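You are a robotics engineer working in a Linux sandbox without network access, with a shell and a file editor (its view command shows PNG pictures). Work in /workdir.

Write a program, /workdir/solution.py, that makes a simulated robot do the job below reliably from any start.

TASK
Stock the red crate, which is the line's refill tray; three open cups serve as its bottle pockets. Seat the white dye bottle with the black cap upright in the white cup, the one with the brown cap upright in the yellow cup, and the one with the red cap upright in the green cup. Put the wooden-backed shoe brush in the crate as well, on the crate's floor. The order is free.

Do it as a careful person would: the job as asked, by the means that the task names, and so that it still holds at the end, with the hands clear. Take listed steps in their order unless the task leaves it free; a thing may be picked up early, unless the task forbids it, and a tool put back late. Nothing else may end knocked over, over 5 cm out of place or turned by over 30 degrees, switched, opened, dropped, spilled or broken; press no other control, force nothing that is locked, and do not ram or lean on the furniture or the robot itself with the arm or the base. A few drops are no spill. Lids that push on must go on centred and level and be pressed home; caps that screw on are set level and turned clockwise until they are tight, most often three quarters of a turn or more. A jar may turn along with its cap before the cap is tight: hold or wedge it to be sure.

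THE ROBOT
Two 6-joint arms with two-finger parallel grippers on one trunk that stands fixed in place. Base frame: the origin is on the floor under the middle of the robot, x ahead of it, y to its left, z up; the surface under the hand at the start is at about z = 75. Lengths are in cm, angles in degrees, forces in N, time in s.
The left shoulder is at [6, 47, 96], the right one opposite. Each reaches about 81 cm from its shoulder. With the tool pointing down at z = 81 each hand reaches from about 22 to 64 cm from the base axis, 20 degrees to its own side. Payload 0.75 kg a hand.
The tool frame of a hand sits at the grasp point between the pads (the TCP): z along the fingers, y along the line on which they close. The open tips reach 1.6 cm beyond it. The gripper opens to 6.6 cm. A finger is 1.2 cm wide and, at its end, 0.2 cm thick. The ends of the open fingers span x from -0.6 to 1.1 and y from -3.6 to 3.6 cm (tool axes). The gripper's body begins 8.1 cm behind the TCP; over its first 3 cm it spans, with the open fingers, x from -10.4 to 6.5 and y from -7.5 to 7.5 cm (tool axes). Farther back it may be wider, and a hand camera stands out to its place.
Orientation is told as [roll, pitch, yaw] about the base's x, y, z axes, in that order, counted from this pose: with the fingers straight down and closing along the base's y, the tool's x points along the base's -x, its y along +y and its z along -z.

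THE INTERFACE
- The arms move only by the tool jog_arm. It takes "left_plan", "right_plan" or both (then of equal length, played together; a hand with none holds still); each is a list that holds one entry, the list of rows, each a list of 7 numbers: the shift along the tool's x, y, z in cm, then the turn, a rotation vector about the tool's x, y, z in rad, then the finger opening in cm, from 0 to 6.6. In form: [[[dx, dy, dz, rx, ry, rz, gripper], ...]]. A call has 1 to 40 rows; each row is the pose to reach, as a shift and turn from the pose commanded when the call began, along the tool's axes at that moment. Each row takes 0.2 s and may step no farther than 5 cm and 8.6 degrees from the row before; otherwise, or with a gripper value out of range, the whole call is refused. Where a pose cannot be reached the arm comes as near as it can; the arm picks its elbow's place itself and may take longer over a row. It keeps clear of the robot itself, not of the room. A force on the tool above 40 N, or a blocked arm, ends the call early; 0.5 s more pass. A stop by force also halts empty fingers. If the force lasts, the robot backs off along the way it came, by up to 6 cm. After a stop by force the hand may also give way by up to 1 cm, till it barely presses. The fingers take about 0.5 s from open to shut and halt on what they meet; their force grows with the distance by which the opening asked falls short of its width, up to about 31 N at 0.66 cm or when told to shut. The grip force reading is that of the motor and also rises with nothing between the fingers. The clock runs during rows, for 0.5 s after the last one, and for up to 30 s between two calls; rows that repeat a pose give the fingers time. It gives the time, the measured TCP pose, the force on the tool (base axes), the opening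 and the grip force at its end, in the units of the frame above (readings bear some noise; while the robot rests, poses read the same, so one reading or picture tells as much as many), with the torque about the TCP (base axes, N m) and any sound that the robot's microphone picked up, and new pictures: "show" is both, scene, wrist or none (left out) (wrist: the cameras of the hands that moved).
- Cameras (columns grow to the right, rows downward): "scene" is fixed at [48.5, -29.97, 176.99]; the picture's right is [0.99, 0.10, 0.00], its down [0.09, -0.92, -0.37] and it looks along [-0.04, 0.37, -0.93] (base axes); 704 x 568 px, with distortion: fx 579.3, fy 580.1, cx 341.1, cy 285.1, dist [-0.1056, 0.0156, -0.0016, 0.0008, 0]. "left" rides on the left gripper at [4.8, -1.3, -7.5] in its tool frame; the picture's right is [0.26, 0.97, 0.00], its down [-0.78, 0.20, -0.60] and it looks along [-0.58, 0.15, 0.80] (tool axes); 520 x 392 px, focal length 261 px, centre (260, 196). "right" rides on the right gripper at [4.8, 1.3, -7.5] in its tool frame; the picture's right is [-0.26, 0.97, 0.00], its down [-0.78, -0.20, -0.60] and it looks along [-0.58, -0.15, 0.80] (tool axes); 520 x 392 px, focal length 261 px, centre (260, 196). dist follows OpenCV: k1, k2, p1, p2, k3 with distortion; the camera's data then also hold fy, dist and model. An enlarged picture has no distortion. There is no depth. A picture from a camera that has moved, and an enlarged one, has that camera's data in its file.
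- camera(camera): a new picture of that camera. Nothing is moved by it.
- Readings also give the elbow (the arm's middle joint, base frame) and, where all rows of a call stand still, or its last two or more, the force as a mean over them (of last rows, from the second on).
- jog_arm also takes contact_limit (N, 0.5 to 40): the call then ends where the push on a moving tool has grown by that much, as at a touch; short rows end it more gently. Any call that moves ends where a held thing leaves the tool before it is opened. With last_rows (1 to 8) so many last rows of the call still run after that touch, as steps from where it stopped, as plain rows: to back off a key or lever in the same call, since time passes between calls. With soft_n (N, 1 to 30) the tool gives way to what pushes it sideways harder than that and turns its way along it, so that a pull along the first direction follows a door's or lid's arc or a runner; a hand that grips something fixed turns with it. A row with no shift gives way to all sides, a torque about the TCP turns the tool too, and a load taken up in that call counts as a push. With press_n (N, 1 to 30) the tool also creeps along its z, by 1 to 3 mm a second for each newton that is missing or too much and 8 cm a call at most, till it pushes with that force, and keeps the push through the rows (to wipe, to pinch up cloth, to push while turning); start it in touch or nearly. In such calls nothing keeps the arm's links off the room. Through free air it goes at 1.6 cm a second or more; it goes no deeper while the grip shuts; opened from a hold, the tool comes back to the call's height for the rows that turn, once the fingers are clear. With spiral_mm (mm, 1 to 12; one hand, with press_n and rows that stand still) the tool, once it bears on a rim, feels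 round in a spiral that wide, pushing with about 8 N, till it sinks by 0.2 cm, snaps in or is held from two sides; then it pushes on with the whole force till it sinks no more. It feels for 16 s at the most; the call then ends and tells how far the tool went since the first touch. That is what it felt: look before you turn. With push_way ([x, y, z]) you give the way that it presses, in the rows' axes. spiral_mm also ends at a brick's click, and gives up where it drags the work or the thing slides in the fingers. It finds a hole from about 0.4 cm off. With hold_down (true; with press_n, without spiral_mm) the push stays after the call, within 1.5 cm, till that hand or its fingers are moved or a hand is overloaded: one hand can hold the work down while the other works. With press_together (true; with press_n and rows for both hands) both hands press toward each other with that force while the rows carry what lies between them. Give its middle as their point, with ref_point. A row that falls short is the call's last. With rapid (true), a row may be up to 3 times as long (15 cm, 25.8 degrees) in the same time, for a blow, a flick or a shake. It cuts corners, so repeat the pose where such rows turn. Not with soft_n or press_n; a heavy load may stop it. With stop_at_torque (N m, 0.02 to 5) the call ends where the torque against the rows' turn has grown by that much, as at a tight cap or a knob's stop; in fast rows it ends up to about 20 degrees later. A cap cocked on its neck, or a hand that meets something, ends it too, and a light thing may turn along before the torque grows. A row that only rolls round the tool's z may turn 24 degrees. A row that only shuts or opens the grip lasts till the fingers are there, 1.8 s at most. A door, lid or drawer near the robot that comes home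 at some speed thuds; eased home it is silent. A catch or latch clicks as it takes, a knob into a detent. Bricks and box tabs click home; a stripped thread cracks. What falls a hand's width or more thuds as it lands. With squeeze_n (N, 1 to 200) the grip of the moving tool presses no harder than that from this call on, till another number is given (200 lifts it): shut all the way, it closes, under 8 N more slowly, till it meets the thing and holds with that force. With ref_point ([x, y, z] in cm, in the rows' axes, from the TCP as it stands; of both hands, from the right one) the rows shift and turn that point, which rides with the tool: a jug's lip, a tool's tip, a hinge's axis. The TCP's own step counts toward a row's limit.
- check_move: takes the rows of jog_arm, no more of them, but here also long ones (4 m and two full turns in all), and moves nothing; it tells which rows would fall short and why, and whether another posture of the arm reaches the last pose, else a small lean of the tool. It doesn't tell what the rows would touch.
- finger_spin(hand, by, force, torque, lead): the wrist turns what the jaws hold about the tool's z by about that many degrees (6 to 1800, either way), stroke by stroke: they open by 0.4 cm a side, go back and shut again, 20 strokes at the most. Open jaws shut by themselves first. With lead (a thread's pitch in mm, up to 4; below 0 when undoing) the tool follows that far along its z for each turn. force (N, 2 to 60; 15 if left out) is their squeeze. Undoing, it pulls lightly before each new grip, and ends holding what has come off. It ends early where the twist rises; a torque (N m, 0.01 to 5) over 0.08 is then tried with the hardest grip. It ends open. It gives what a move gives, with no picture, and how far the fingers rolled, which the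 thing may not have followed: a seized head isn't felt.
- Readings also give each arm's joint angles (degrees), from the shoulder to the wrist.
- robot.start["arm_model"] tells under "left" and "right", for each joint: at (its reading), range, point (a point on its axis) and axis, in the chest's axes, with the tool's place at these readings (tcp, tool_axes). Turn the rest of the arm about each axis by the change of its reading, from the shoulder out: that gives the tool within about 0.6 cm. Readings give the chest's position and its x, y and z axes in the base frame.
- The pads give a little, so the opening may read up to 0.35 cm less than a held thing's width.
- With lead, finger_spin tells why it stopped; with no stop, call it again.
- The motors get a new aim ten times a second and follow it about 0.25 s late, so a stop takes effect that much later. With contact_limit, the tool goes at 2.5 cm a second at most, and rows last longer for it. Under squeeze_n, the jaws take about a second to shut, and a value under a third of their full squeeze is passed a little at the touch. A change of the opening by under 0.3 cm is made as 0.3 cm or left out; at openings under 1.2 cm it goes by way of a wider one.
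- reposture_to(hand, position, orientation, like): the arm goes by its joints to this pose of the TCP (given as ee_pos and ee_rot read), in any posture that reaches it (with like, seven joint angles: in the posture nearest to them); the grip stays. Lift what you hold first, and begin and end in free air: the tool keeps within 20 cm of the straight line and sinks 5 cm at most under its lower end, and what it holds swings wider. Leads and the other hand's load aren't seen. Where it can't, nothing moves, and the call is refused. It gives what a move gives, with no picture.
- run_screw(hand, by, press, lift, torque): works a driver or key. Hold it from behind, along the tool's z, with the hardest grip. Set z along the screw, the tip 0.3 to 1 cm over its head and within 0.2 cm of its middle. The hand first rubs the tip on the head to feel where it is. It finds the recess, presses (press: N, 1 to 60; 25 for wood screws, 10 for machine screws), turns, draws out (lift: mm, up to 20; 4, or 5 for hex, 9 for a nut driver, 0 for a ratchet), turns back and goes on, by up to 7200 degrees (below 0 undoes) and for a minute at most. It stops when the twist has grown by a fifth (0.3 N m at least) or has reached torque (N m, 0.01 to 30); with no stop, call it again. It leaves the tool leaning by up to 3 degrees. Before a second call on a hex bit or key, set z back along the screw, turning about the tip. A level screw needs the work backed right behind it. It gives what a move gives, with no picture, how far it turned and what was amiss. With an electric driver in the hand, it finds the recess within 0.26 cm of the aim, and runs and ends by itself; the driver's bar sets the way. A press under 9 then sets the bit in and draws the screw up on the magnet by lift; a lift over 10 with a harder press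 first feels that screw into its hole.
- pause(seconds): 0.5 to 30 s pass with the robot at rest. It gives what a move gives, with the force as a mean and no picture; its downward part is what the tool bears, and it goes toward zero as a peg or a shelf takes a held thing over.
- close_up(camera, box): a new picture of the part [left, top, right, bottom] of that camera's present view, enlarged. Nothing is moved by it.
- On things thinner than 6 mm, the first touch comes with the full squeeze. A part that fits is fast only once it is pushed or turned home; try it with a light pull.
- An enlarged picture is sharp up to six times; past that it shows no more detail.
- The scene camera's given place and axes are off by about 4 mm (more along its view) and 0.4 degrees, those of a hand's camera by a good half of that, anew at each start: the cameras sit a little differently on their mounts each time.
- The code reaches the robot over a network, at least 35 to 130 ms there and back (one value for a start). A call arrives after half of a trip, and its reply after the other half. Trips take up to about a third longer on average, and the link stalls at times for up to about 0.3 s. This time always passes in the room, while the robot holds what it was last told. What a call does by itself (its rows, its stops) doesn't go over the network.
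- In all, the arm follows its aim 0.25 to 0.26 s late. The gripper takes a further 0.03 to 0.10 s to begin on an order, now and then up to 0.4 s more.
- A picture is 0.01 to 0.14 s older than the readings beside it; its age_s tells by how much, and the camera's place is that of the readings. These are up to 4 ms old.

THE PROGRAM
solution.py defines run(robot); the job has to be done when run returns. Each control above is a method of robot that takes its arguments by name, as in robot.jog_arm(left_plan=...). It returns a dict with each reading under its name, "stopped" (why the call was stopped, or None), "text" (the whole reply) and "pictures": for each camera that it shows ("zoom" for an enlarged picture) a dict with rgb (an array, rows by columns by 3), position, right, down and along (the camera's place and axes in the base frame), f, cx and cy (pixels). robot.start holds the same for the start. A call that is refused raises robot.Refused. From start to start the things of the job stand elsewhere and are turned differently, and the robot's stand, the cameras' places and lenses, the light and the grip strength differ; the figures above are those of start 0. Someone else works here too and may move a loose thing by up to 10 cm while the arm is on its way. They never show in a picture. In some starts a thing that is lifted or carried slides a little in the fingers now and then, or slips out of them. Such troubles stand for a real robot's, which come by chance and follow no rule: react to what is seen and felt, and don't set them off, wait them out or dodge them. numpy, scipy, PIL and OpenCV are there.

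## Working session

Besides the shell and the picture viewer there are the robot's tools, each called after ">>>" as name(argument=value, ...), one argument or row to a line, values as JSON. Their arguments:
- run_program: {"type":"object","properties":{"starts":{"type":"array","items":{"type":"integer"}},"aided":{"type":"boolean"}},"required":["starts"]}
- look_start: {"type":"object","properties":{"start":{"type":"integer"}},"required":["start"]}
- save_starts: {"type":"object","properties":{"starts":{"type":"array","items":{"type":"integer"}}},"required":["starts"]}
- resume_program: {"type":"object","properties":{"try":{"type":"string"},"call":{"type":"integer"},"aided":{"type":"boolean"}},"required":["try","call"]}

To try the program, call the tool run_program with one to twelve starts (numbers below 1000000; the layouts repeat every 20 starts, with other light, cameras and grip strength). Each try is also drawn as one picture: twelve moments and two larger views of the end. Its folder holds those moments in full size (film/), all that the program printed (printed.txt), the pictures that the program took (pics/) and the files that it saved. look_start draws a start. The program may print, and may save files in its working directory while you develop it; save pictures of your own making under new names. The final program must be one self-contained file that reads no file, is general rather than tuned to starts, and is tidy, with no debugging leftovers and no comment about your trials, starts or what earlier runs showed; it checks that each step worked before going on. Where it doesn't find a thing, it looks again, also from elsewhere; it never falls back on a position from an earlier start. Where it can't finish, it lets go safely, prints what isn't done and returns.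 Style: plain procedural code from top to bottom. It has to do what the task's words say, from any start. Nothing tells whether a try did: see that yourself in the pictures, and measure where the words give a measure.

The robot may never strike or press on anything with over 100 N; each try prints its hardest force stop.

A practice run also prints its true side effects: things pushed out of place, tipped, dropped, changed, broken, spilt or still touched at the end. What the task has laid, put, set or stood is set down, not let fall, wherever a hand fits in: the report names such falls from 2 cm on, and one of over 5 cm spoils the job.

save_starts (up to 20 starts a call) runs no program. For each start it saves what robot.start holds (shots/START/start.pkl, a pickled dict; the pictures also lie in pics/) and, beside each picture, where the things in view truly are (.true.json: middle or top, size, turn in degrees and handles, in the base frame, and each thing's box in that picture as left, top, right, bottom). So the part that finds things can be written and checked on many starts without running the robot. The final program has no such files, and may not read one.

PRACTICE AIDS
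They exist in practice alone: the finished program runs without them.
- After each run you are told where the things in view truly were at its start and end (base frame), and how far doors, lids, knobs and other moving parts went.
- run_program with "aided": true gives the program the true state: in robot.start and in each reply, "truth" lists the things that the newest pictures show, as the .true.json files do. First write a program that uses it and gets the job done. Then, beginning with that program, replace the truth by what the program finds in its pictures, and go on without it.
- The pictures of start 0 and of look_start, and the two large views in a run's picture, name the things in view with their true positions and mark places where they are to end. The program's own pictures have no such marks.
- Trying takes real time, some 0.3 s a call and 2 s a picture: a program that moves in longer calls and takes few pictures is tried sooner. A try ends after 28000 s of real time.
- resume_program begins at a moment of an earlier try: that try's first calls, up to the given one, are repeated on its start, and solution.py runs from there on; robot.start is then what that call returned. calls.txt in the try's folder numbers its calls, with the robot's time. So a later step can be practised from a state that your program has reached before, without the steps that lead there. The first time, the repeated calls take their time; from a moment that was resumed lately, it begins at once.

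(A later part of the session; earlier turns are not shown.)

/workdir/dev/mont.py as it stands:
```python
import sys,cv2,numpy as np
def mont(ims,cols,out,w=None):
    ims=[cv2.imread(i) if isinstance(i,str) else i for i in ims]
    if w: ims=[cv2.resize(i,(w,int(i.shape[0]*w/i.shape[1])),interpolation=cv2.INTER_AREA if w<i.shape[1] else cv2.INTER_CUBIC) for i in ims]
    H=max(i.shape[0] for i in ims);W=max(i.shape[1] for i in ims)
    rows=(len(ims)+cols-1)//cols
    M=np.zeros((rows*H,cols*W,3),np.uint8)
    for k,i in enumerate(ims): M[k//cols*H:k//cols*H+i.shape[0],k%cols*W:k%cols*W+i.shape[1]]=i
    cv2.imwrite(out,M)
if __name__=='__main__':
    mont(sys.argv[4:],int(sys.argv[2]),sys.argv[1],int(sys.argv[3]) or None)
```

```bash
cd /workdir; cat $(ls -d runs/* | tail -1)/out.txt | sed 's/  */ /g'
```

```text
over [28.33 19.43 -6.94] t=3.6 p=[ 54.12 32.45 104.59] e=[-0.14 0.02 0.44] r=[-0.2 0.3 0. ] F=[1.5, -1.8, 7.0] 
pre [ 0 0 -10] t=5.2 p=[54.22 32.45 94.72] e=[-0.04 0.02 0.57] r=[-0.3 0.2 0. ] F=[2.6, -0.9, 6.5] 
pause t=6.4 p=[54.22 32.47 94.63] e=[-0.04 0.04 0.48] r=[-0.3 0.2 0. ] F=[1.8, -1.0, 7.1] 
pause t=7.7 p=[54.2 32.47 94.58] e=[-0.06 0.04 0.43] r=[-0.3 0.2 0. ] F=[0.9, -0.2, 6.2] 
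still [0 0 0] t=8.6 p=[54.16 32.46 94.55] e=[-0.1 0.03 0.4 ] r=[-0.3 0.3 0. ] F=[0.4, -0.6, 4.5] 
still [0 0 0] t=9.6 p=[54.15 32.46 94.52] e=[-0.11 0.03 0.37] r=[-0.3 0.3 0. ] F=[-0.5, -0.7, 6.2] 
step [0.2 0. 0. ] t=10.4 p=[54.14 32.44 94.19] e=[-0.32 0.01 0.04] r=[-0.2 0.7 -0.1] F=[-11.6, 2.2, 1.4] 
step [0.2 0. 0. ] t=11.1 p=[54.16 32.45 94.02] e=[-0.5 0.02 -0.13] r=[-0.1 0.8 -0.1] F=[-12.6, 2.0, 0.4] 
step [0.2 0. 0. ] t=11.9 p=[54.38 32.43 94.05] e=[-0.48 -0. -0.1 ] r=[-0.2 0.7 -0.2] F=[-15.0, 2.9, -0.2] 
step [-0.2 0. 0. ] t=12.7 p=[54.41 32.45 94.07] e=[-0.25 0.02 -0.08] r=[-0.2 0.7 -0.1] F=[-5.1, 2.7, 0.1] 
step [-0.2 0. 0. ] t=13.4 p=[54.4 32.45 94.06] e=[-0.06 0.02 -0.09] r=[-0.2 0.7 -0.1] F=[5.7, -3.3, 4.3] 
step [-0.2 0. 0. ] t=14.2 p=[54.2 32.5 93.81] e=[-0.06 0.07 -0.34] r=[-0.1 1. -0.1] F=[9.3, -2.1, 3.1] 
step [-0.2 0. 0. ] t=15.0 p=[54.02 32.59 93.58] e=[-0.04 0.16 -0.57] r=[0.1 1.2 0.1] F=[10.3, -1.6, 2.2] 
step [0. 0.2 0. ] t=15.7 p=[53.92 32.56 93.44] e=[-0.14 -0.07 -0.71] r=[ 0. 1.3 -0.1] F=[8.3, -4.1, 0.3] 
step [0. 0.2 0. ] t=16.6 p=[53.93 32.66 93.44] e=[-0.13 -0.17 -0.71] r=[ 0. 1.3 -0.2] F=[12.1, -4.4, 0.9] 
step [0. 0.2 0. ] t=17.4 p=[53.94 32.87 93.36] e=[-0.12 -0.16 -0.79] r=[ 0. 1.3 -0.2] F=[11.4, -3.4, 1.4] 
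step [ 0. -0.2 0. ] t=18.1 p=[53.94 32.92 93.34] e=[-0.12 0.09 -0.81] r=[0. 1.3 0. ] F=[6.1, -0.3, -0.2] 
step [ 0. -0.2 0. ] t=18.9 p=[53.9 32.81 93.34] e=[-0.16 0.18 -0.81] r=[0. 1.3 0. ] F=[6.1, -0.2, -2.5] 
step [ 0. -0.2 0. ] t=19.7 p=[53.85 32.64 93.34] e=[-0.21 0.21 -0.81] r=[0. 1.3 0.1] F=[-0.3, 1.2, -2.9] 
step [0. 0. 0.3] t=20.4 p=[53.81 32.59 93.32] e=[-0.25 0.16 -1.13] r=[0.1 1.4 0. ] F=[0.2, -0.8, -4.3] 
step [0. 0. 0.3] t=21.2 p=[53.65 32.62 93.2 ] e=[-0.41 0.19 -1.55] r=[0.3 2.1 0.1] F=[-2.8, 0.7, -8.0] 
step [0. 0. 0.3] t=22.0 p=[53.7 32.59 93.33] e=[-0.36 0.16 -1.72] r=[0.4 2.3 0. ] F=[-2.5, 1.6, -10.0] 
step [0. 0. 0.3] t=22.7 p=[53.67 32.62 93.45] e=[-0.39 0.19 -1.9 ] r=[0.4 2.5 0.1] F=[-0.4, 2.3, -10.7] 
step [ 0. 0. -0.3] t=23.5 p=[53.7 32.61 93.5 ] e=[-0.36 0.18 -1.55] r=[0.4 2.4 0.1] F=[5.0, -1.1, -4.2] 
step [ 0. 0. -0.3] t=24.3 p=[53.88 32.55 93.67] e=[-0.18 0.12 -1.08] r=[0.2 1.8 0.1] F=[6.1, -1.7, -1.0] 
step [ 0. 0. -0.3] t=25.0 p=[53.98 32.48 93.8 ] e=[-0.08 0.05 -0.65] r=[0. 1.3 0. ] F=[5.7, -2.6, 0.6] 
step [ 0. 0. -0.3] t=25.8 p=[54.03 32.46 93.82] e=[-0.03 0.03 -0.33] r=[-0.1 0.9 0. ] F=[7.8, -2.6, 3.5] 
at [ 4.94 -1.43 -4.95] t=27.6 p=[58.35 31.2 88.88] e=[-0.65 0.2 -0.32] r=[-0. 1.2 0. ] F=[-14.1, 2.7, 3.1] 
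pause t=28.8 p=[58.44 31.17 88.9 ] e=[-0.56 0.17 -0.3 ] r=[-0.1 1.1 0. ] F=[-14.3, 4.3, 3.8] 
fix [ 0.56 -0.17 0.3 ] t=29.6 p=[59.05 30.99 89.24] e=[-0.51 0.16 -0.26] r=[-0.2 0.6 -0.1] F=[-16.5, 5.5, 1.0] 
still [0 0 0] t=30.6 p=[59.11 30.97 89.3 ] e=[-0.45 0.14 -0.2 ] r=[-0.1 0.6 -0.1] F=[-15.5, 4.4, 0.3] 
grip [0 0 0] t=31.9 p=[59.15 30.85 89.35] e=[-0.41 0.02 -0.15] r=[-0.2 0.7 -0.3] F=[-8.7, 0.7, 3.7] 
lift [0 0 1] t=32.7 p=[59.1 30.85 89.35] e=[-0.46 0.02 -1.15] r=[ 0. 1.3 -0.6] F=[-5.2, 2.0, -5.7] 
lift [0 0 1] t=33.5 p=[58.98 30.9 89.37] e=[-0.58 0.07 -2.13] r=[ 0.4 2.5 -0.4] F=[-1.1, 0.6, -9.5] 
lift [0 0 1] t=34.2 p=[58.67 30.99 89.44] e=[-0.89 0.16 -3.06] r=[ 0.6 3.7 -0.4] F=[-1.7, 0.6, -14.4] 
lift [0 0 1] t=35.0 p=[58.7 30.98 90.51] e=[-0.86 0.15 -2.99] r=[ 0.6 3.7 -0.4] F=[-1.4, -0.2, -13.7] 
lift [0 0 1] t=35.8 p=[58.83 30.94 91.42] e=[-0.73 0.11 -3.08] r=[ 0.6 3.7 -0.4] F=[-1.8, 0.1, -13.5] 
lift [ 0 0 15] t=37.7 p=[ 59.52 30.77 102.35] e=[-0.04 -0.06 -7.15] r=[ 0.3 2.7 -0.3] F=[1.4, 0.0, 0.6] stopped in row 5 (left hand): the held thing left the tool; the commanded pose is now the measured one
pause t=39.0 p=[ 59.52 30.77 102.35] e=[-0.04 -0.06 -7.15] r=[ 0.3 2.7 -0.3] F=[1.4, -0.1, 2.2] 
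still [0 0 0] t=39.9 p=[ 59.52 30.77 102.35] e=[-0.04 -0.06 -7.15] r=[ 0.3 2.7 -0.3] F=[1.2, -0.5, 1.2] 
step [ 0 0 -5] t=41.1 p=[59.32 30.82 98.44] e=[-0.24 -0.01 -6.06] r=[ 0.1 1.7 -0.1] F=[2.2, 0.0, 7.3] 
step [ 0 0 -5] t=42.3 p=[59.23 30.84 93.38] e=[-0.33 0.01 -6.12] r=[ 0.1 1.8 -0.2] F=[3.3, -1.2, 5.8] 
step [-5 0 0] t=43.4 p=[54.2 31. 91.64] e=[-0.36 0.17 -7.86] r=[ 0.7 3.6 -0.1] F=[16.8, -3.2, -2.1] 
step [5 0 0] t=44.6 p=[58.67 30.89 92.76] e=[-0.89 0.06 -6.74] r=[ 0.3 2.1 -0.4] F=[-15.9, 3.7, -1.0] 
step [0.2 0. 0. ] t=45.8 p=[58.99 30.79 92.78] e=[-0.77 -0.04 -6.72] r=[ 0.2 2.1 -0.4] F=[-16.2, 3.5, -1.1] 
step [0.2 0. 0. ] t=46.9 p=[59.27 30.72 92.77] e=[-0.69 -0.11 -6.73] r=[ 0.2 2.1 -0.4] F=[-16.5, 3.0, -0.7] 
step [-0.2 0. 0. ] t=48.1 p=[59.29 30.74 92.78] e=[-0.47 -0.09 -6.72] r=[ 0.2 2.1 -0.4] F=[-5.4, 0.7, 1.6] 
step [-0.2 0. 0. ] t=49.4 p=[59.21 30.83 92.67] e=[-0.35 0. -6.83] r=[ 0.3 2.3 -0.2] F=[7.5, -2.2, 2.9] 
step [-0.2 0. 0. ] t=50.6 p=[58.99 30.87 92.3 ] e=[-0.37 0.04 -7.2 ] r=[ 0.4 2.7 -0.2] F=[10.0, -1.2, 1.6] 
step [-0.2 0. 0. ] t=51.7 p=[58.84 30.88 92.15] e=[-0.32 0.05 -7.35] r=[ 0.5 2.9 -0.2] F=[11.9, -2.1, 0.2] 
step [0. 0.2 0. ] t=52.9 p=[58.68 30.86 91.97] e=[-0.48 -0.17 -7.53] r=[ 0.5 3.1 -0.4] F=[12.7, -4.2, 0.9] 
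step [0. 0.2 0. ] t=54.1 p=[58.62 30.94 91.83] e=[-0.54 -0.29 -7.67] r=[ 0.5 3.2 -0.4] F=[13.5, -5.6, -0.6] 
step [0. 0.2 0. ] t=55.2 p=[58.68 31.18 91.86] e=[-0.48 -0.25 -7.64] r=[ 0.5 3.2 -0.4] F=[11.3, -5.0, -1.8] 
step [ 0. -0.2 0. ] t=56.4 p=[58.65 31.22 91.82] e=[-0.51 -0.01 -7.68] r=[ 0.5 3.2 -0.4] F=[6.0, -1.4, -1.4] 
step [ 0. -0.2 0. ] t=57.6 p=[58.63 31.14 91.83] e=[-0.53 0.11 -7.67] r=[ 0.6 3.2 -0.2] F=[0.5, 1.0, -2.9] 
step [ 0. -0.2 0. ] t=58.7 p=[58.61 30.99 91.85] e=[-0.55 0.16 -7.65] r=[ 0.6 3.2 -0.2] F=[-1.7, 1.6, -3.0] 
down [ 0 0 -1] t=59.5 p=[58.87 30.93 92.02] e=[-0.29 0.1 -6.48] r=[ 0.2 1.9 -0.1] F=[4.4, -0.9, 6.0] 
down [ 0 0 -1] t=60.3 p=[58.81 30.93 91.23] e=[-0.35 0.1 -6.27] r=[ 0.1 1.8 -0.2] F=[2.7, -0.8, 6.8] 
down [ 0 0 -1] t=61.1 p=[58.92 30.85 90.35] e=[-0.24 0.02 -6.15] r=[ 0.1 1.7 -0.1] F=[3.2, -0.5, 7.6] 
down [ 0 0 -1] t=61.8 p=[58.76 30.87 89.34] e=[-0.4 0.04 -6.16] r=[ 0. 1.7 -0.2] F=[3.6, -0.7, 5.9] 
down [ 0 0 -1] t=62.6 p=[58.81 30.86 88.33] e=[-0.35 0.03 -6.17] r=[ 0.1 1.8 -0.1] F=[2.9, -0.9, 5.9] 
down [ 0 0 -1] t=63.4 p=[58.8 30.83 87.32] e=[-0.36 0. -6.18] r=[ 0. 1.7 -0.1] F=[3.2, -1.0, 6.1] 
down [ 0 0 -1] t=64.1 p=[58.69 30.88 86.36] e=[-0.47 0.05 -6.14] r=[ 0. 1.7 -0.2] F=[3.5, -1.1, 6.1] 
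down [ 0 0 -1] t=64.9 p=[58.69 30.84 85.43] e=[-0.47 0.01 -6.07] r=[ 0.1 1.8 -0.1] F=[4.7, -0.2, 6.1] 
down [ 0 0 -1] t=65.7 p=[58.66 30.86 84.39] e=[-0.5 0.03 -6.11] r=[ 0.1 1.7 -0.2] F=[3.7, -1.0, 6.0] 
down [ 0 0 -1] t=66.4 p=[58.68 30.98 83.47] e=[-0.48 0.15 -6.03] r=[ 0.1 1.5 -0.1] F=[4.8, -0.3, 5.5] 
open [0 0 0] t=67.8 p=[58.6 30.98 83.34] e=[-0.56 0.15 -6.16] r=[0.2 1.8 0.1] F=[-3.1, 1.8, 4.8] 
```

View /workdir/runs/007_start0/film.png

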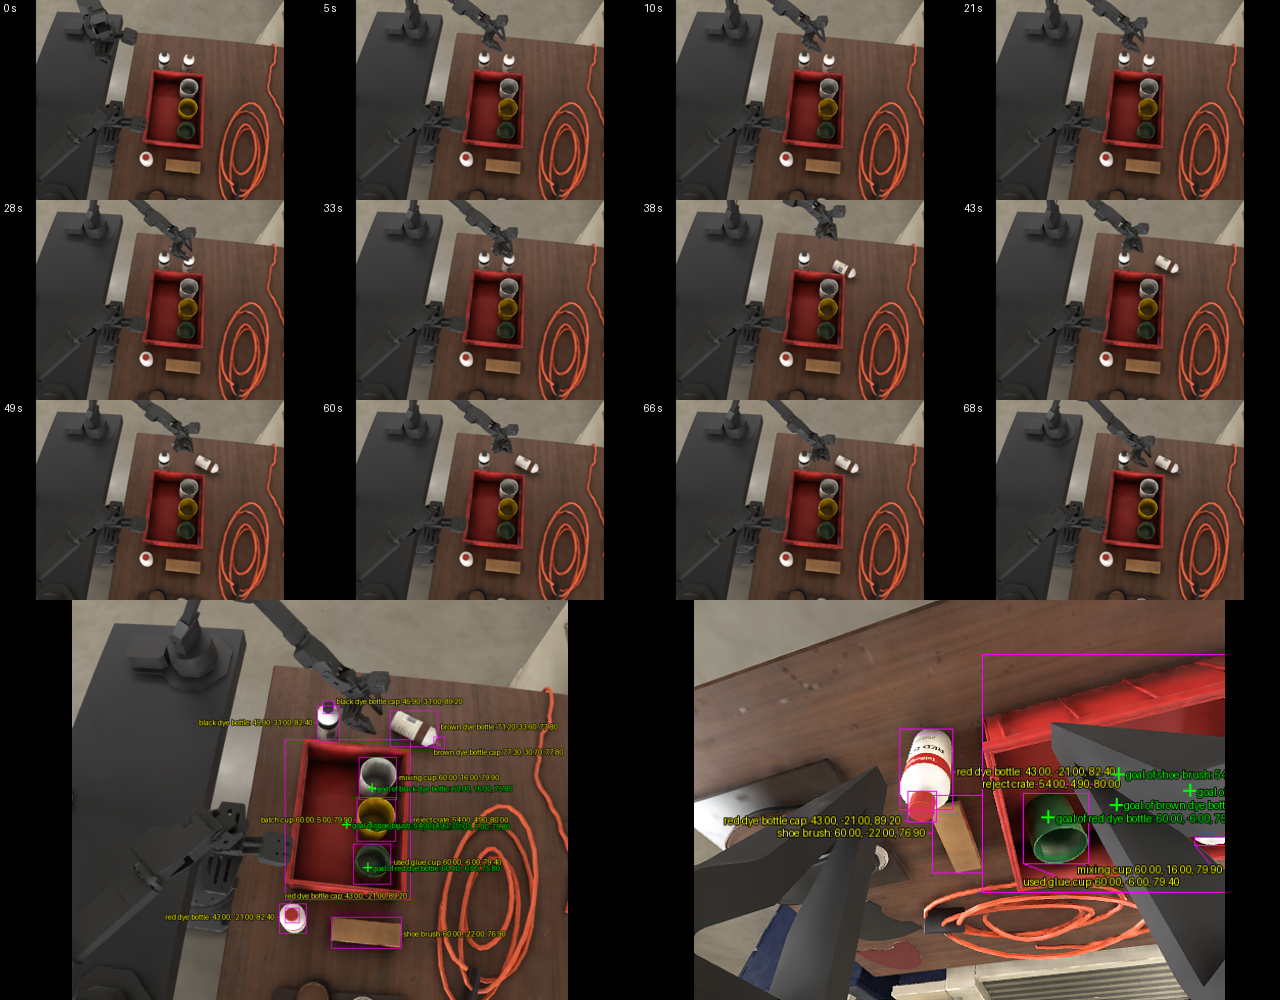

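```bash
cd /workdir; cat > dev/p1_geom.py <<'EOF'
"""Stock the red crate: three dye bottles into their cups, the shoe brush onto its floor.

Lengths are in cm and angles in degrees.  A pose is a pair (position, 3 x 3 axes).
"""
import itertools

import cv2
import numpy as np
from scipy.spatial import ConvexHull
from scipy.spatial.transform import Rotation

UP = np.array([0.0, 0.0, 1.0])
TABLE = 75.0


# ---------------------------------------------------------------- geometry

def turn(axis, degrees):
    return Rotation.from_euler(axis, degrees, degrees=True).as_matrix()


def turn_by(vector):
    return Rotation.from_rotvec(vector).as_matrix()


def turn_vector(axes):
    return Rotation.from_matrix(axes).as_rotvec()


def unit(vector):
    return vector / (np.linalg.norm(vector, axis=-1, keepdims=True) + 1e-12)


def heading(vector):
    return np.degrees(np.arctan2(vector[1], vector[0]))


def angle_between(a, b):
    return np.degrees(np.arccos(np.clip(unit(a) @ unit(b), -1, 1)))


def turn_onto(a, b):
    """The smallest turn that takes direction a to direction b."""
    return turn_by(unit(np.cross(a, b)) * np.radians(angle_between(a, b)))


def flat(vector):
    return np.array([vector[0], vector[1], 0.0])


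def compose(a, b):
    return a[0] + a[1] @ b[0], a[1] @ b[1]


def inverse(pose):
    return -pose[1].T @ pose[0], pose[1].T


def to_world(pose, points):
    return points @ pose[1].T + pose[0]


def to_local(pose, points):
    return (points - pose[0]) @ pose[1]


def block(xs, ys, zs):
    return np.array(list(itertools.product(xs, ys, zs)), float)


def lathe(profile, sides=32):
    a = np.arange(sides) * 2 * np.pi / sides
    return np.vstack([np.c_[r * np.cos(a), r * np.sin(a), np.full(sides, z)] for z, r in profile])


def solid(corners, key=None):
    """A convex piece.  key weighs log(R, G, B) so that the piece outshines its surroundings."""
    faces = np.unique(ConvexHull(corners).equations.round(4), axis=0)
    return {"corners": corners, "faces": faces, "key": key}
EOF
cat > dev/p2_shapes.py <<'EOF'


# ---------------------------------------------------------------- what the things look like

WHITE, DARK, RED = (0, 0, 1), (0, 0, -1), (1, -1, 0)
YELLOW, GREEN, WOOD = (0, 1, -1), (-1, 1, 0), (0, 1.5, 0)

BOTTLE_RADIUS, BOTTLE_HEIGHT = 2.77, 15.1
BOTTLE = [solid(lathe([(0.0, 2.6), (0.4, 2.77), (7.8, 2.77)]), WHITE),
          solid(lathe([(7.8, 2.77), (9.9, 2.77)])),
          solid(lathe([(9.9, 2.77), (11.3, 2.77), (13.2, 1.2)]), WHITE),
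          solid(lathe([(13.2, 1.38), (15.1, 1.38)]), DARK)]
BRUSH_LENGTH, BRUSH_WIDTH, BRUSH_HEIGHT = 16.0, 5.2, 3.8
BRUSH = [solid(block((-8, 8), (-2.6, 2.6), (2.0, 3.7)), WOOD),
         solid(block((-7.5, 7.5), (-2.2, 2.2), (0, 2.0)))]
CRATE_HALF, CRATE_HEIGHT, CRATE_WALL, CRATE_FLOOR = np.array([18.0, 13.0]), 10.0, 1.2, 0.4
CRATE_OUTLINE = [solid(np.vstack([block((-18, 18), (-13, 13), (9.0, 10.0)),
                                  block((-17.3, 17.3), (-12.3, 12.3), (0,))]), RED)]
CRATE_WALLS = [solid(block(xs, ys, (0, CRATE_HEIGHT))) for xs, ys in (
    ((-18, 18), (-13, -11.8)), ((-18, 18), (11.8, 13)),
    ((-18, -16.8), (-13, 13)), ((16.8, 18), (-13, 13)))]
CUPS = {"white cup": (4.45, 9.0, WHITE), "yellow cup": (4.45, 9.0, YELLOW),
        "green cup": (4.0, 8.0, GREEN)}
CUP_FLOOR = 0.4
CUP_FOR = {"black bottle": "white cup", "brown bottle": "yellow cup", "red bottle": "green cup"}
SHAPE = {"crate": CRATE_OUTLINE, "brush": BRUSH, **dict.fromkeys(CUP_FOR, BOTTLE),
         **{name: [solid(lathe([(0, r), (h, r)]), key)] for name, (r, h, key) in CUPS.items()}}
BULK = {**SHAPE, "crate": CRATE_WALLS}


def hand_solids(opening):
    """The hand in its tool frame: fingers, rail, camera, bracket and wrist."""
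    w = opening / 2
    fingers = [np.vstack([block((-0.6, 1.1), (s * w, s * (w + 0.3)), (1.6,)),
                          block((-2.5, 2.5), (s * w, s * (w + 2.4)), (-3.8,)),
                          block((-2.0, 2.0), (s * w, s * (w + 2.4)), (-7.5,))]) for s in (-1, 1)]
    rest = [block((-2.2, 2.2), (-7.5, 7.5), (-11.5, -7.5)),
            block((2.2, 6.5), (-2.5, 2.5), (-10.5, -8.0)),
            block((-10.6, -2.2), (-2.5, 2.5), (-14.0, -8.3)),
            block((-3.0, 3.0), (-3.0, 3.0), (-23.0, -11.5))]
    return [solid(corners) for corners in fingers + rest]
EOF
cat > dev/p3_fit.py <<'EOF'


# ---------------------------------------------------------------- fitting outlines to pictures

def make_view(picture):
    """A pinhole camera pose and the logarithm of its colours."""
    rgb, f = picture["rgb"], picture["f"]
    centre = np.array([picture["cx"], picture["cy"]], float)
    if "dist" in picture:
        given = np.array([[f, 0, centre[0]], [0, picture.get("fy", f), centre[1]], [0, 0, 1]])
        ideal = np.array([[f, 0, centre[0]], [0, f, centre[1]], [0, 0, 1]])
        rgb = cv2.undistort(rgb, given, np.array(picture["dist"], float), None, ideal)
    axes = turn_by(turn_vector(np.array([picture[k] for k in ("right", "down", "along")]).T))
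    smooth = cv2.GaussianBlur(rgb.astype(np.float32), (0, 0), 0.8)
    return {"pose": (np.array(picture["position"], float), axes), "f": f, "centre": centre - 0.5,
            "size": np.array(rgb.shape[1::-1]), "rgb": smooth, "log": np.log(smooth + 20),
            "screens": []}


def project(view, points):
    local = to_local(view["pose"], points)
    return local[..., :2] / np.maximum(local[..., 2:], 0.5) * view["f"] + view["centre"]


def at_height(view, pixel, z):
    """Where the ray through a pixel meets a level plane."""
    origin, axes = view["pose"]
    ray = axes @ np.append((pixel - view["centre"]) / view["f"], 1)
    return origin + ray * (z - origin[2]) / ray[2]


def sample(image, pixels):
    spots = pixels.reshape(-1, pixels.shape[-2], 2).astype(np.float32)
    values = cv2.remap(image, spots, None, cv2.INTER_LINEAR, borderMode=cv2.BORDER_REPLICATE)
    return values.reshape(*pixels.shape[:-1], -1)


def in_sight(view, points, screens):
    """Which points lie in the picture with none of the (pose, solid) screens before them."""
    pixels = project(view, points)
    clear = np.all((pixels > 3) & (pixels < view["size"] - 4), axis=1)
    clear &= to_local(view["pose"], points)[:, 2] > 1.5
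    starts = points + 0.15 * unit(view["pose"][0] - points)
    for pose, piece in screens:
        normals, offsets = piece["faces"][:, :3], piece["faces"][:, 3]
        near = to_local(pose, starts) @ normals.T + offsets
        far = to_local(pose, view["pose"][0]) @ normals.T + offsets
        crossing = near / np.where(np.abs(near - far) < 1e-9, 1e-9, near - far)
        enters = np.where(near > 0, np.where(far > 0, 2, crossing), 0).max(axis=1)
        leaves = np.where((near <= 0) & (far > 0), crossing, 1).min(axis=1)
        clear &= enters > leaves
    return clear


def screens_of(things, but=()):
    return [(pose, piece) for name, pose in things.items() if name not in but for piece in BULK[name]]


def outline(view, name, pose, screens, spacing=4.0):
    """Visible points on the outlines of a thing's pieces, their outward normals and colour keys."""
    found = []
    for piece in SHAPE[name]:
        if piece["key"] is None:
            continue
        corners = to_world(pose, piece["corners"])
        pixels = project(view, corners)
        ring = cv2.convexHull(pixels.astype(np.float32), returnPoints=False)[:, 0]
        a, b = ring, np.roll(ring, -1)
        sides = pixels[b] - pixels[a]
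        lengths = np.linalg.norm(sides, axis=1)
        run = np.append(0, np.cumsum(lengths))
        marks = np.linspace(0, run[-1], int(np.clip(run[-1] / spacing, 12, 240)), endpoint=False)
        k = np.minimum(np.searchsorted(run, marks, side="right") - 1, len(ring) - 1)
        share = ((marks - run[k]) / (lengths[k] + 1e-9))[:, None]
        depth = np.maximum(to_local(view["pose"], corners)[:, 2:], 0.5)
        share = share / depth[b[k]] / (share / depth[b[k]] + (1 - share) / depth[a[k]])
        points = corners[a[k]] * (1 - share) + corners[b[k]] * share
        normals = unit(sides[k, ::-1] * [1, -1])
        own = [(pose, other) for other in SHAPE[name] if other is not piece]
        keep = in_sight(view, points, screens + own + view["screens"])
        if piece["key"] == DARK:
            # A cap is sure to stand out only against its own bottle.
            behind = points + 8 * unit(points - view["pose"][0])
            keep &= ~in_sight(view, behind, own)
        found.append(np.c_[points, normals, np.tile(piece["key"], (len(k), 1))][keep])
    found = np.vstack(found)
    return found[:, :3], found[:, 3:5], found[:, 5:]


def contrast(view, pixels, normals, keys, gap):
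    """By how much the keyed colour falls from the inside to the outside of an outline."""
    step = sample(view["log"], pixels - gap * normals) - sample(view["log"], pixels + gap * normals)
    return (step * keys).sum(axis=-1)


def best_shift(view, edges, reach, stride):
    """The shift in pixels at which an outline matches the picture best, and how well (0 to 1)."""
    points, normals, keys = (part[::1 + len(part) // 200] for part in edges)
    if len(points) < 8:
        return np.zeros(2), 0.0
    steps = np.arange(-np.ceil(reach / stride), np.ceil(reach / stride) + 1) * stride
    shifts = np.array(list(itertools.product(steps, steps)))
    fall = contrast(view, project(view, points) + shifts[:, None], normals, keys, max(1.5, stride))
    scores = np.tanh(fall / 0.4).mean(axis=1) - 0.05 * (shifts ** 2).sum(axis=1) / reach ** 2
    return shifts[scores.argmax()], scores.max()


def find_edges(view, edges, reach):
    """For each outline point: how far along its normal the picture's edge lies, and how sure."""
    points, normals, keys = edges
    offsets = np.arange(-np.ceil(reach) - 1, np.ceil(reach) + 1.5, 0.5)
    fall = contrast(view, project(view, points) + offsets[:, None, None] * normals, normals, keys, 1.5)
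    peak = np.zeros(fall.shape, bool)
    peak[1:-1] = (fall[1:-1] >= fall[:-2]) & (fall[1:-1] > fall[2:])
    liking = peak * np.tanh(fall / 0.5) * np.exp(-0.7 * (offsets[:, None] / reach) ** 2)
    k, n = np.clip(liking.argmax(axis=0), 1, len(offsets) - 2), np.arange(len(points))
    before, top, after = fall[k - 1, n], fall[k, n], fall[k + 1, n]
    fine = np.clip((before - after) / np.minimum(2 * (before - 2 * top + after), -1e-6), -0.5, 0.5)
    return offsets[k] + 0.5 * fine, peak[k, n] * np.clip((top - 0.08) / 0.17, 0, 1)


def nudge(pose, step, pivot):
    spin = turn_by(step[3:])
    return pivot + step[:3] + spin @ (pose[0] - pivot), spin @ pose[1]


def fit(view, things, loose, reach, camera=(0,) * 6, prior=None):
    """Move things, and the camera, till the outlines lie on the picture's edges.

    loose names the things to match, each with its leeway along and about x, y, z; the rest only
    hide them.  Returns the new poses, the share of each outline that was found, and the view.
    """
    things, view, prior = dict(things), dict(view), {**things, "camera": view["pose"], **(prior or {})}
    names = list(loose) + ["camera"]
    leeway = np.array([*loose.values(), camera], float) * [1, 1, 1, *[np.pi / 180] * 3] + 1e-6
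    for span in np.append(np.geomspace(reach, 2.5, 6), [2.5, 2.0]):
        poses = {**things, "camera": view["pose"]}
        normal = np.diag(leeway.ravel() ** -2)
        pull = normal @ np.concatenate([np.append(prior[n][0] - poses[n][0],
                                                  turn_vector(prior[n][1] @ poses[n][1].T)) for n in names])
        rows, gaps, weights, match = [np.zeros((0, len(pull)))], [[]], [[]], {}
        for k, name in enumerate(loose):
            edges = outline(view, name, things[name], screens_of(things, but=[name]))
            points, normals, _ = edges
            match[name] = 0.0
            if len(points) < 8:
                continue
            gap, weight = find_edges(view, edges, span)
            match[name] = float(np.mean(weight * (np.abs(gap) < 2)))
            local = to_local(view["pose"], points)
            slope = np.c_[normals, -(normals * local[:, :2]).sum(axis=1) / local[:, 2]]
            slope = (slope * view["f"] / local[:, 2:]) @ view["pose"][1].T
            row = np.zeros((len(points), len(pull)))
            row[:, 6 * k:6 * k + 6] = np.c_[slope, np.cross(points - things[name][0], slope)]
            row[:, -6:] = -np.c_[slope, np.cross(points - view["pose"][0], slope)]
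            rows.append(row), gaps.append(gap), weights.append(weight)
        rows, gaps, weights = np.vstack(rows), np.concatenate(gaps), np.concatenate(weights)
        step = np.zeros(len(pull))
        for tolerance in (span, span / 2, span / 3):
            trust = 0.25 * weights / (1 + ((gaps - rows @ step) / tolerance) ** 2) ** 2 / (span / 2) ** 2
            step = np.linalg.solve(normal + (rows.T * trust) @ rows, pull + (rows.T * trust) @ gaps)
        for name, part in zip(names, step.reshape(-1, 6)):
            poses[name] = nudge(poses[name], part, poses[name][0])
        view["pose"] = poses.pop("camera")
        things = poses
    return things, match, view
EOF
cat > dev/tools.py <<'EOF'
import pickle, sys, json, glob, os
sys.path.insert(0,'/workdir/dev')
from mont import mont
np.set_printoptions(precision=2, suppress=True, linewidth=200)
NAMES={'black dye bottle':'black bottle','brown dye bottle':'brown bottle','red dye bottle':'red bottle','shoe brush':'brush','reject crate':'crate','mixing cup':'white cup','batch cup':'yellow cup','used glue cup':'green cup'}
def true_things(tr):
    T={t['name']:t for t in tr}; out={}
    for n,m in NAMES.items():
        if n not in T: continue
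        t=T[n]; c=np.array(t['centre'],float)
        if 'bottle' in n:
            ax=unit(np.array(T[n+' cap']['centre'])-c) if n+' cap' in T and t['tilt']>0 else UP
            out[m]=(c-7.4*ax,turn_onto(UP,ax))
        else: out[m]=(c-UP*t['size'][2]/2,turn('z',t['yaw']))
    for n,m in {'mix cup':'white cup','mixed cup':'yellow cup','dirty cup':'green cup'}.items():
        if n in T and m not in out: out[m]=(np.array(T[n]['top'])-0.4*UP,np.eye(3))
    return out
def draw(view,things,names=None,scale=1,gamma=0.8):
    im=(255*(np.clip(view['rgb'][:,:,::-1],0,255)/255)**gamma).astype(np.uint8)
    im=cv2.resize(im,None,fx=scale,fy=scale,interpolation=cv2.INTER_CUBIC)
    for n in names or things:
        e=outline(view,n,things[n],screens_of(things,but=[n]))
        if len(e[0])==0: continue
        g,w=find_edges(view,e,2.0)
        for u,ok in zip(project(view,e[0]),(w>0.4)&(np.abs(g)<2)):
            cv2.circle(im,tuple(np.round(((u+0.5)*scale-0.5)*16).astype(int).tolist()),16,(0,255,0) if ok else (255,0,255),-1,cv2.LINE_AA,4)
    return im
EOF
cat > /tmp/g.py <<'EOF'
for f in ['p1_geom','p2_shapes','p3_fit','tools']: exec(open(f'dev/{f}.py').read())
L=pickle.load(open('runs/003_start0/log.pkl','rb'))
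T=true_things(L[2][1]['truth'])
ims=[]
for k,c in ((3,'zoom'),(4,'zoom'),(5,'zoom'),(8,'zoom')):
    v=make_view(L[k][1]['pictures'][c])
    names=[n for n in T if len(outline(v,n,T[n],screens_of(T,but=[n]))[0])>20]
    if k==8: names=['brown bottle']
    if k==8:
        s,sc=best_shift(v,outline(v,names[0],T[names[0]],[]),60,4);print(s,sc)
        v['pose']=(v['pose'][0],v['pose'][1]@turn_by(np.array([s[1],-s[0],0])/v['f']))
    th,m,v2=fit(v,T,{n:(0,)*6 for n in names},20,camera=(1,1,1,3,3,3))
    print(m,v2['pose'][0]-v['pose'][0],np.degrees(turn_vector(v2['pose'][1]@v['pose'][1].T)))
    ims.append(draw(v2,th,names,scale=1 if k<8 else 1.35))
mont(ims,2,'my/a.png')
EOF
time python3 /tmp/g.py
```

```text
{'black bottle': 0.7232453301272571, 'brown bottle': 0.8099016226974188, 'crate': 0.0, 'white cup': 1.0} [ 0.23 -0.34 -1.35] [0.35 0.22 0.38]
{'crate': 0.1406895998145352, 'white cup': 0.6486486486486487, 'yellow cup': 0.6758043387781915, 'green cup': 0.30066433977288054} [-0.06  0.25  0.96] [-0.54  0.27  0.26]
{'red bottle': 0.7268179475225641, 'brush': 1.0, 'crate': 0.023289181422968687, 'green cup': 0.446687013419801} [ 0.09  0.55 -0.25] [-0.26  0.2   0.3 ]
[-24.  -8.] 0.6115859093065
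{'brown bottle': 0.7249261991066092} [-0.21  0.32 -0.28] [-4.18 -0.15  0.57]
real	0m1.144s
user	0m1.095s
sys	0m0.137s
```

View /workdir/my/a.png

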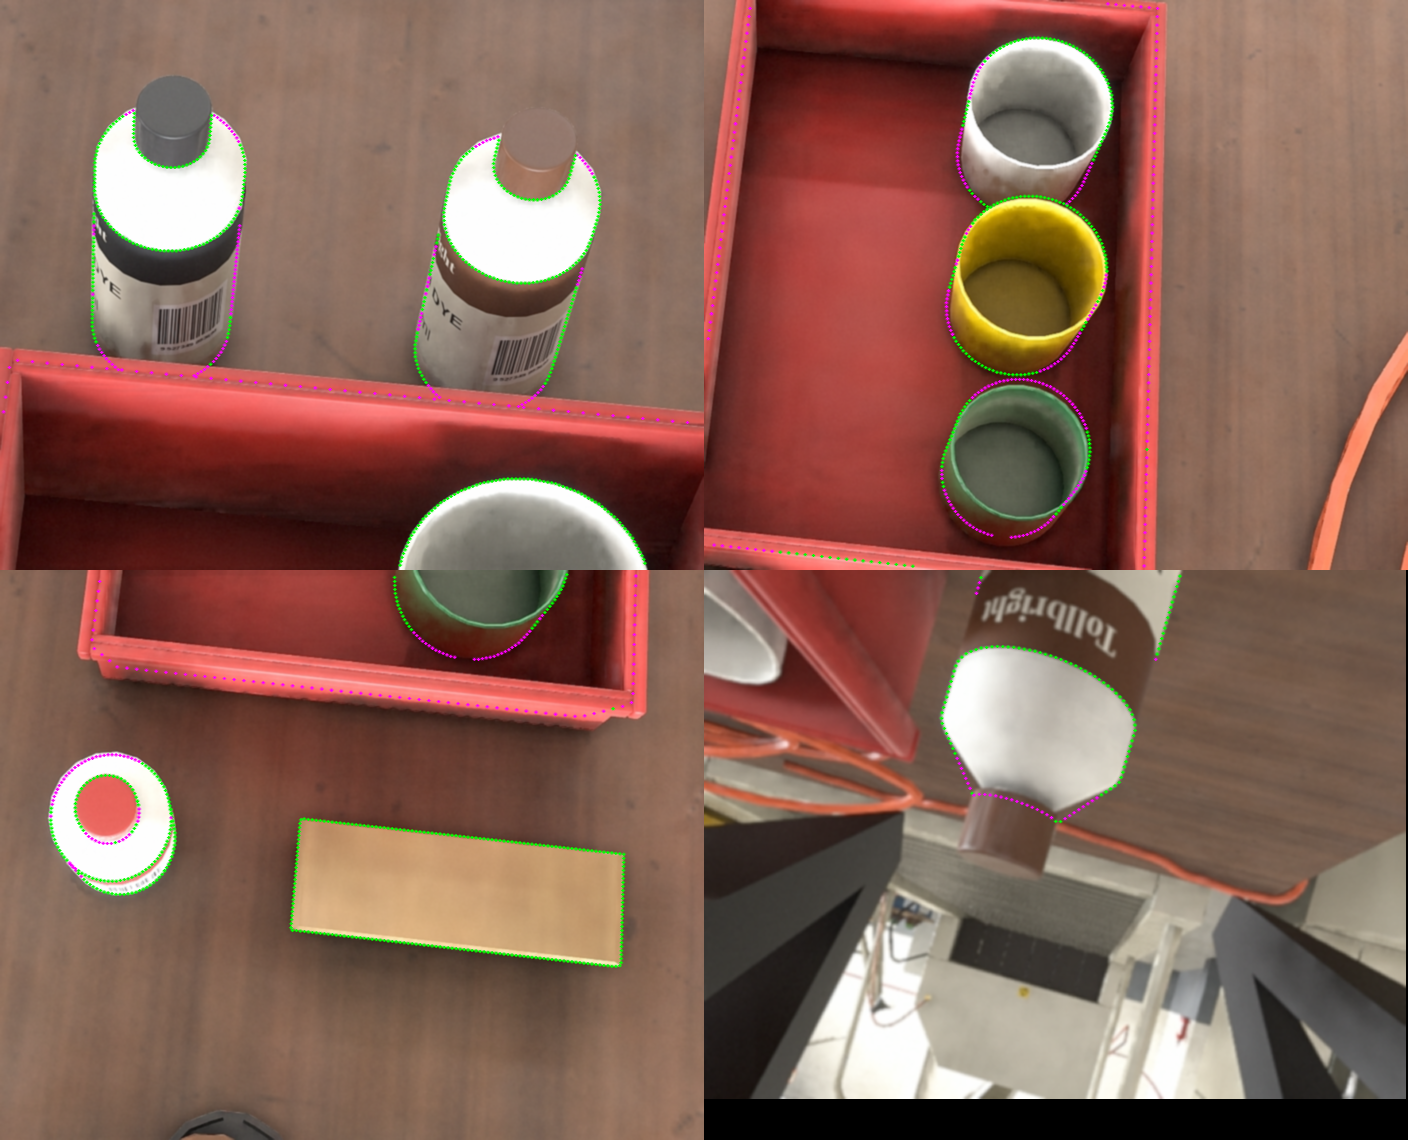

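```bash
cd /workdir; python3 - <<'EOF'
s=open('dev/p2_shapes.py').read()
a=s.index('CRATE_HALF'); b=s.index('CUP_FLOOR')
s=s[:a]+'''CRATE_HEIGHT, CRATE_FLOOR = 10.0, 0.5
CRATE_INSIDE, CRATE_RIM = np.array([17.4, 12.4]), np.array([18.7, 13.7])
CRATE_OUTLINE = [solid(np.vstack([block((-18.7, 18.7), (-13.7, 13.7), (9.0, 10.0)),
                                  block((-18, 18), (-13, 13), (0,))]), RED)]
CRATE_WALLS = [solid(block(xs, ys, (0, CRATE_HEIGHT))) for xs, ys in (
    ((-18.7, 18.7), (-13.7, -12.4)), ((-18.7, 18.7), (12.4, 13.7)),
    ((-18.7, -17.4), (-13.7, 13.7)), ((17.4, 18.7), (-13.7, 13.7)))]
CUPS = {"white cup": (4.45, 9.0, WHITE), "yellow cup": (4.45, 9.0, YELLOW),
        "green cup": (4.0, 8.0, GREEN)}
'''+s[b:]
s=s.replace("lathe([(0, r), (h, r)])","lathe([(0, r - 0.25), (h, r)])")
s=s.replace("(11.3, 2.77), (13.2, 1.2)","(11.5, 2.77), (13.3, 1.2)").replace("(13.2, 1.38), (15.1","(13.3, 1.38), (15.1")
s+='''

def fill(pieces, spacing=1.3):
    """Points spread through some solids, for clearance tests."""
    points = []
    for piece in pieces:
        corners = piece["corners"][::1 if len(piece["corners"]) < 20 else 4]
        for a, b in itertools.combinations(corners, 2):
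            points.append(np.linspace(a, b, int(np.linalg.norm(b - a) / spacing) + 2))
    points = np.vstack([piece["corners"] for piece in pieces] + points)
    return points[np.unique(np.round(points / spacing), axis=0, return_index=True)[1]]


HAND_POINTS = fill(hand_solids(6.6))
THING_POINTS = {"brush": fill(BRUSH), **dict.fromkeys(CUP_FOR, fill(BOTTLE))}
'''
open('dev/p2_shapes.py','w').write(s)

s=open('dev/p3_fit.py').read()
s=s.replace('''    values = cv2.remap(image, spots, None, cv2.INTER_LINEAR, borderMode=cv2.BORDER_REPLICATE)
''','''    values = cv2.remap(image, spots, None, cv2.INTER_LINEAR, borderValue=(np.nan,) * 3)
''')
s=s.replace('''    scores = np.tanh(fall / 0.4).mean(axis=1) - 0.05 * (shifts ** 2).sum(axis=1) / reach ** 2
''','''    scores = np.nan_to_num(np.tanh(fall / 0.4), nan=0.1).mean(axis=1)
    scores -= 0.05 * (shifts ** 2).sum(axis=1) / reach ** 2
''')
s=s.replace('''    peak = np.zeros(fall.shape, bool)
    peak[1:-1] = (fall[1:-1] >= fall[:-2]) & (fall[1:-1] > fall[2:])
''','''    peak = np.zeros(fall.shape, bool)
    peak[1:-1] = (fall[1:-1] >= fall[:-2]) & (fall[1:-1] > fall[2:])
    fall = np.nan_to_num(fall)
''')
s=s.replace('''    clear &= to_local(view["pose"], points)[:, 2] > 1.5
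''','''    clear &= to_local(view["pose"], points)[:, 2] > 1.5
    clear &= np.isfinite(sample(view["log"], pixels)[:, 0])
''')
s=s.replace('''            behind = points + 8 * unit(points - view["pose"][0])
            keep &= ~in_sight(view, behind, own)
''','''            keep &= ~in_sight(view, points + 8 * unit(points - view["pose"][0]), own)
''')
open('dev/p3_fit.py','w').write(s)
EOF
cat > dev/p5_arm.py <<'EOF'


# ---------------------------------------------------------------- arm geometry and paths

HANDS = ("left", "right")
OTHER = {"left": "right", "right": "left"}
SHOULDER = {"left": np.array([6.0, 47.0, 96.0]), "right": np.array([6.0, -47.0, 96.0])}
UPPER_ARM, FOREARM, WRIST_TO_TCP, ELBOW_OFFSET = 30.58, 30.0, 20.0, 11.3
FINGERS_DOWN = np.diag([-1.0, 1.0, -1.0])
OPEN = 6.6


def aim(bearing, tilt, spin=0.0):
    """Tool axes that lean by tilt from straight down toward a bearing."""
    return turn("ZY", [bearing, -tilt]) @ FINGERS_DOWN @ turn("z", spin)


def bearing_of(hand, position):
    return heading(position - SHOULDER[hand])


def raised(pose, by):
    return pose[0] + by * UP, pose[1]


def backed(pose, by):
    return pose[0] - by * pose[1][:, 2], pose[1]


def wrist_angles(hand, pose):
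    """Forearm roll, wrist pitch and tool roll at a pose; None where the arm can't take it."""
    wrist = backed(pose, WRIST_TO_TCP)[0] - SHOULDER[hand]
    span, out = np.linalg.norm(wrist), flat(wrist) @ unit(flat(pose[0] - SHOULDER[hand]))
    if not 15 < span < UPPER_ARM + FOREARM - 1.0 or out < 12:
        return None
    lean = angle_between(UP, wrist)
    upper = lean - np.degrees(np.arccos((UPPER_ARM ** 2 + span ** 2 - FOREARM ** 2) / (2 * UPPER_ARM * span)))
    fore = lean + np.degrees(np.arccos((FOREARM ** 2 + span ** 2 - UPPER_ARM ** 2) / (2 * FOREARM * span)))
    tool = turn("ZY", [heading(wrist), fore]).T @ pose[1]
    side = np.sign(tool[0, 2]) or 1.0
    roll = heading(side * tool[:, 2]) if abs(tool[1, 2]) > 0.01 else 0.0
    pitch = side * angle_between(UP, tool[:, 2])
    spin = heading((turn("ZY", [roll, pitch]).T @ tool)[:, 0])
    if upper - ELBOW_OFFSET > 67 or fore - upper + ELBOW_OFFSET > 170 or not -100 < pitch < 120:
        return None
    # A nearly straight wrist that also points sideways makes the forearm whirl round.
    if abs(roll) > (75 if abs(pitch) > 25 else 35) or abs(spin) > 168:
        return None
    return np.array([roll, pitch, spin])


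def clearance(points, screens, floor=TABLE):
    """Roughly the least distance from some points to the table and to (pose, solid) pairs."""
    least = points[:, 2].min() - floor
    low, high = points.min(axis=0), points.max(axis=0)
    for pose, piece in screens:
        corners = to_world(pose, piece["corners"])
        if max((corners.min(axis=0) - high).max(), (low - corners.max(axis=0)).max()) < least:
            gaps = to_local(pose, points) @ piece["faces"][:, :3].T + piece["faces"][:, 3]
            least = min(least, gaps.max(axis=1).min())
    return least


def to_polar(hand, pose):
    """Bearing and distance from the shoulder, height, and the tool's angles against that bearing."""
    bearing = bearing_of(hand, pose[0])
    angles = Rotation.from_matrix(turn("z", -bearing) @ pose[1] @ FINGERS_DOWN).as_euler("YXZ", degrees=True)
    return np.array([bearing, np.linalg.norm(flat(pose[0] - SHOULDER[hand])), pose[0][2], *angles])


def from_polar(hand, polar):
    about = turn("z", polar[0])
    position = flat(SHOULDER[hand]) + about[:, 0] * polar[1] + polar[2] * UP
    return position, about @ turn("YXZ", polar[3:]) @ FINGERS_DOWN


def arc(hand, start, goal, step, inward=0.0, rise=0.0):
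    """Poses from start to goal that swing about the shoulder, bowed inward and upward halfway."""
    a, b = to_polar(hand, start), to_polar(hand, goal)
    length = np.linalg.norm(goal[0] - start[0]) + 1.5 * np.hypot(inward, rise)
    turning = np.linalg.norm(b[3:] - a[3:]) + abs(b[0] - a[0])
    count = int(np.ceil(max(1.3 * length / step, 0.7 * turning / step, 1)))
    shares = np.arange(1, count + 1) / count
    shares -= 0.25 * np.sin(2 * np.pi * shares) / (2 * np.pi)
    bow = np.array([0, -inward, rise, 0, 0, 0])
    return [from_polar(hand, a + (b - a) * s + bow * np.sin(np.pi * s)) for s in shares]


def line(start, goal, step):
    """Poses along the straight way from start to goal."""
    spin = turn_vector(goal[1] @ start[1].T)
    turning = np.degrees(np.linalg.norm(spin))
    count = int(np.ceil(max(np.linalg.norm(goal[0] - start[0]) / step, turning / 4, 1)))
    return [(start[0] + (goal[0] - start[0]) * s, turn_by(spin * s) @ start[1])
            for s in np.arange(1, count + 1) / count]


def path_clearance(hand, poses, screens, points=HAND_POINTS, sag=0.0):
    """The least clearance along some poses; below any margin where one is out of reach."""
    if any(wrist_angles(hand, raised(pose, sag)) is None for pose in poses):
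        return -99.0
    return min(clearance(to_world(pose, points), screens) for pose in poses)


def route(hand, start, goal, screens, points=HAND_POINTS, sag=0.0):
    """How to bow the arc between two poses to stay clear of things, or None."""
    best, best_gap = None, 0.8
    enough = min(2.5, path_clearance(hand, [start, goal], screens, points) - 0.3)
    for bow in ((0, 0), (0, 3), (6, 0), (10, 0), (0, 6), (6, 4), (14, 0), (10, 6), (-6, 0), (5, 10), (0, 13)):
        gap = path_clearance(hand, arc(hand, start, goal, 2.5, *bow), screens, points, sag)
        if gap > max(enough, 0.8):
            return bow
        if gap > best_gap:
            best, best_gap = bow, gap
    return best


# ---------------------------------------------------------------- moving the arms

def tool_pose(job, hand):
    reading = job["reading"]
    return np.array(reading[hand + "_ee_pos"]), turn("xyz", reading[hand + "_ee_rot"]) @ FINGERS_DOWN


def opening_of(job, hand):
    return job["reading"][hand + "_gripper_width"]


def follow(job, hand, poses, **limits):
    """Command a hand through some poses.  Returns why it was stopped, or None."""
    for first in range(0, len(poses), 40):
        part, start = poses[first:first + 40], job["command"][hand]
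        rows = [[*to_local(start, position).tolist(), *turn_vector(start[1].T @ axes).tolist(),
                 job["grip"][hand]] for position, axes in part]
        job["reading"] = job["robot"].jog_arm(**{hand + "_plan": [rows]}, show="none", **limits)
        stopped, now = job["reading"]["stopped"], tool_pose(job, hand)
        job["command"][hand] = part[-1]
        if stopped and "row's line" in stopped:
            way = [pose for a, b in zip([start] + part, part) for pose in line(a, b, 0.1)]
            job["command"][hand] = min(way, key=lambda pose: np.linalg.norm(pose[0] - now[0]))
        elif stopped or np.linalg.norm(now[0] - part[-1][0]) > 6:
            job["command"][hand] = now
        if stopped:
            return stopped
    return None


def go_straight(job, hand, goal, step=1.5, **limits):
    return follow(job, hand, line(job["command"][hand], goal, step) + [goal], **limits)


def correct(job, hand, goal, step=1.5, turning=True):
    """Add what the measured pose lacks to the command, since the soft arm trails it."""
    now, command = tool_pose(job, hand), job["command"][hand]
    target = to_polar(hand, command) + to_polar(hand, goal) - to_polar(hand, now)
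    if not turning:
        target[3:] = to_polar(hand, command)[3:]
    return go_straight(job, hand, from_polar(hand, target), step)


def set_grip(job, hand, opening):
    job["grip"][hand] = opening
    follow(job, hand, [job["command"][hand]] * 2)
    return opening_of(job, hand)
EOF
cat > /tmp/g.py <<'EOF'
import time;t=time.time()
for f in ['p1_geom','p2_shapes','p3_fit','p5_arm','tools']: exec(open(f'dev/{f}.py').read())
print(time.time()-t,len(HAND_POINTS),[len(v) for v in THING_POINTS.values()])
print(wrist_angles('right',(np.array([58.58,-21.6,86.14]),aim(0,15))))
p=(np.array([58.58,-21.6,86.14]),aim(0,15,20)); print(to_polar('right',p)); q=from_polar('right',to_polar('right',p)); print(q[0]-p[0],np.abs(q[1]-p[1]).max())
L=pickle.load(open('runs/003_start0/log.pkl','rb'))
T=true_things(L[2][1]['truth']); S=screens_of(T)
t=time.time()
for i in range(100): c=clearance(to_world(p,HAND_POINTS),S)
print(c,(time.time()-t)*10,'ms');t=time.time()
for i in range(100): c=wrist_angles('right',p)
print(c,(time.time()-t)*10,'ms')
EOF
python3 /tmp/g.py
```

```text
0.46596813201904297 537 [200, 279, 279, 279]
[-8.03 61.   31.28]
[ 25.78  58.39  86.14 -13.56  -6.46 -45.01]
[0. 0. 0.] 3.3306690738754696e-16
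3.148897645752399 0.7383489608764648 ms
[-8.03 61.   51.28] 0.07794857025146484 ms
```

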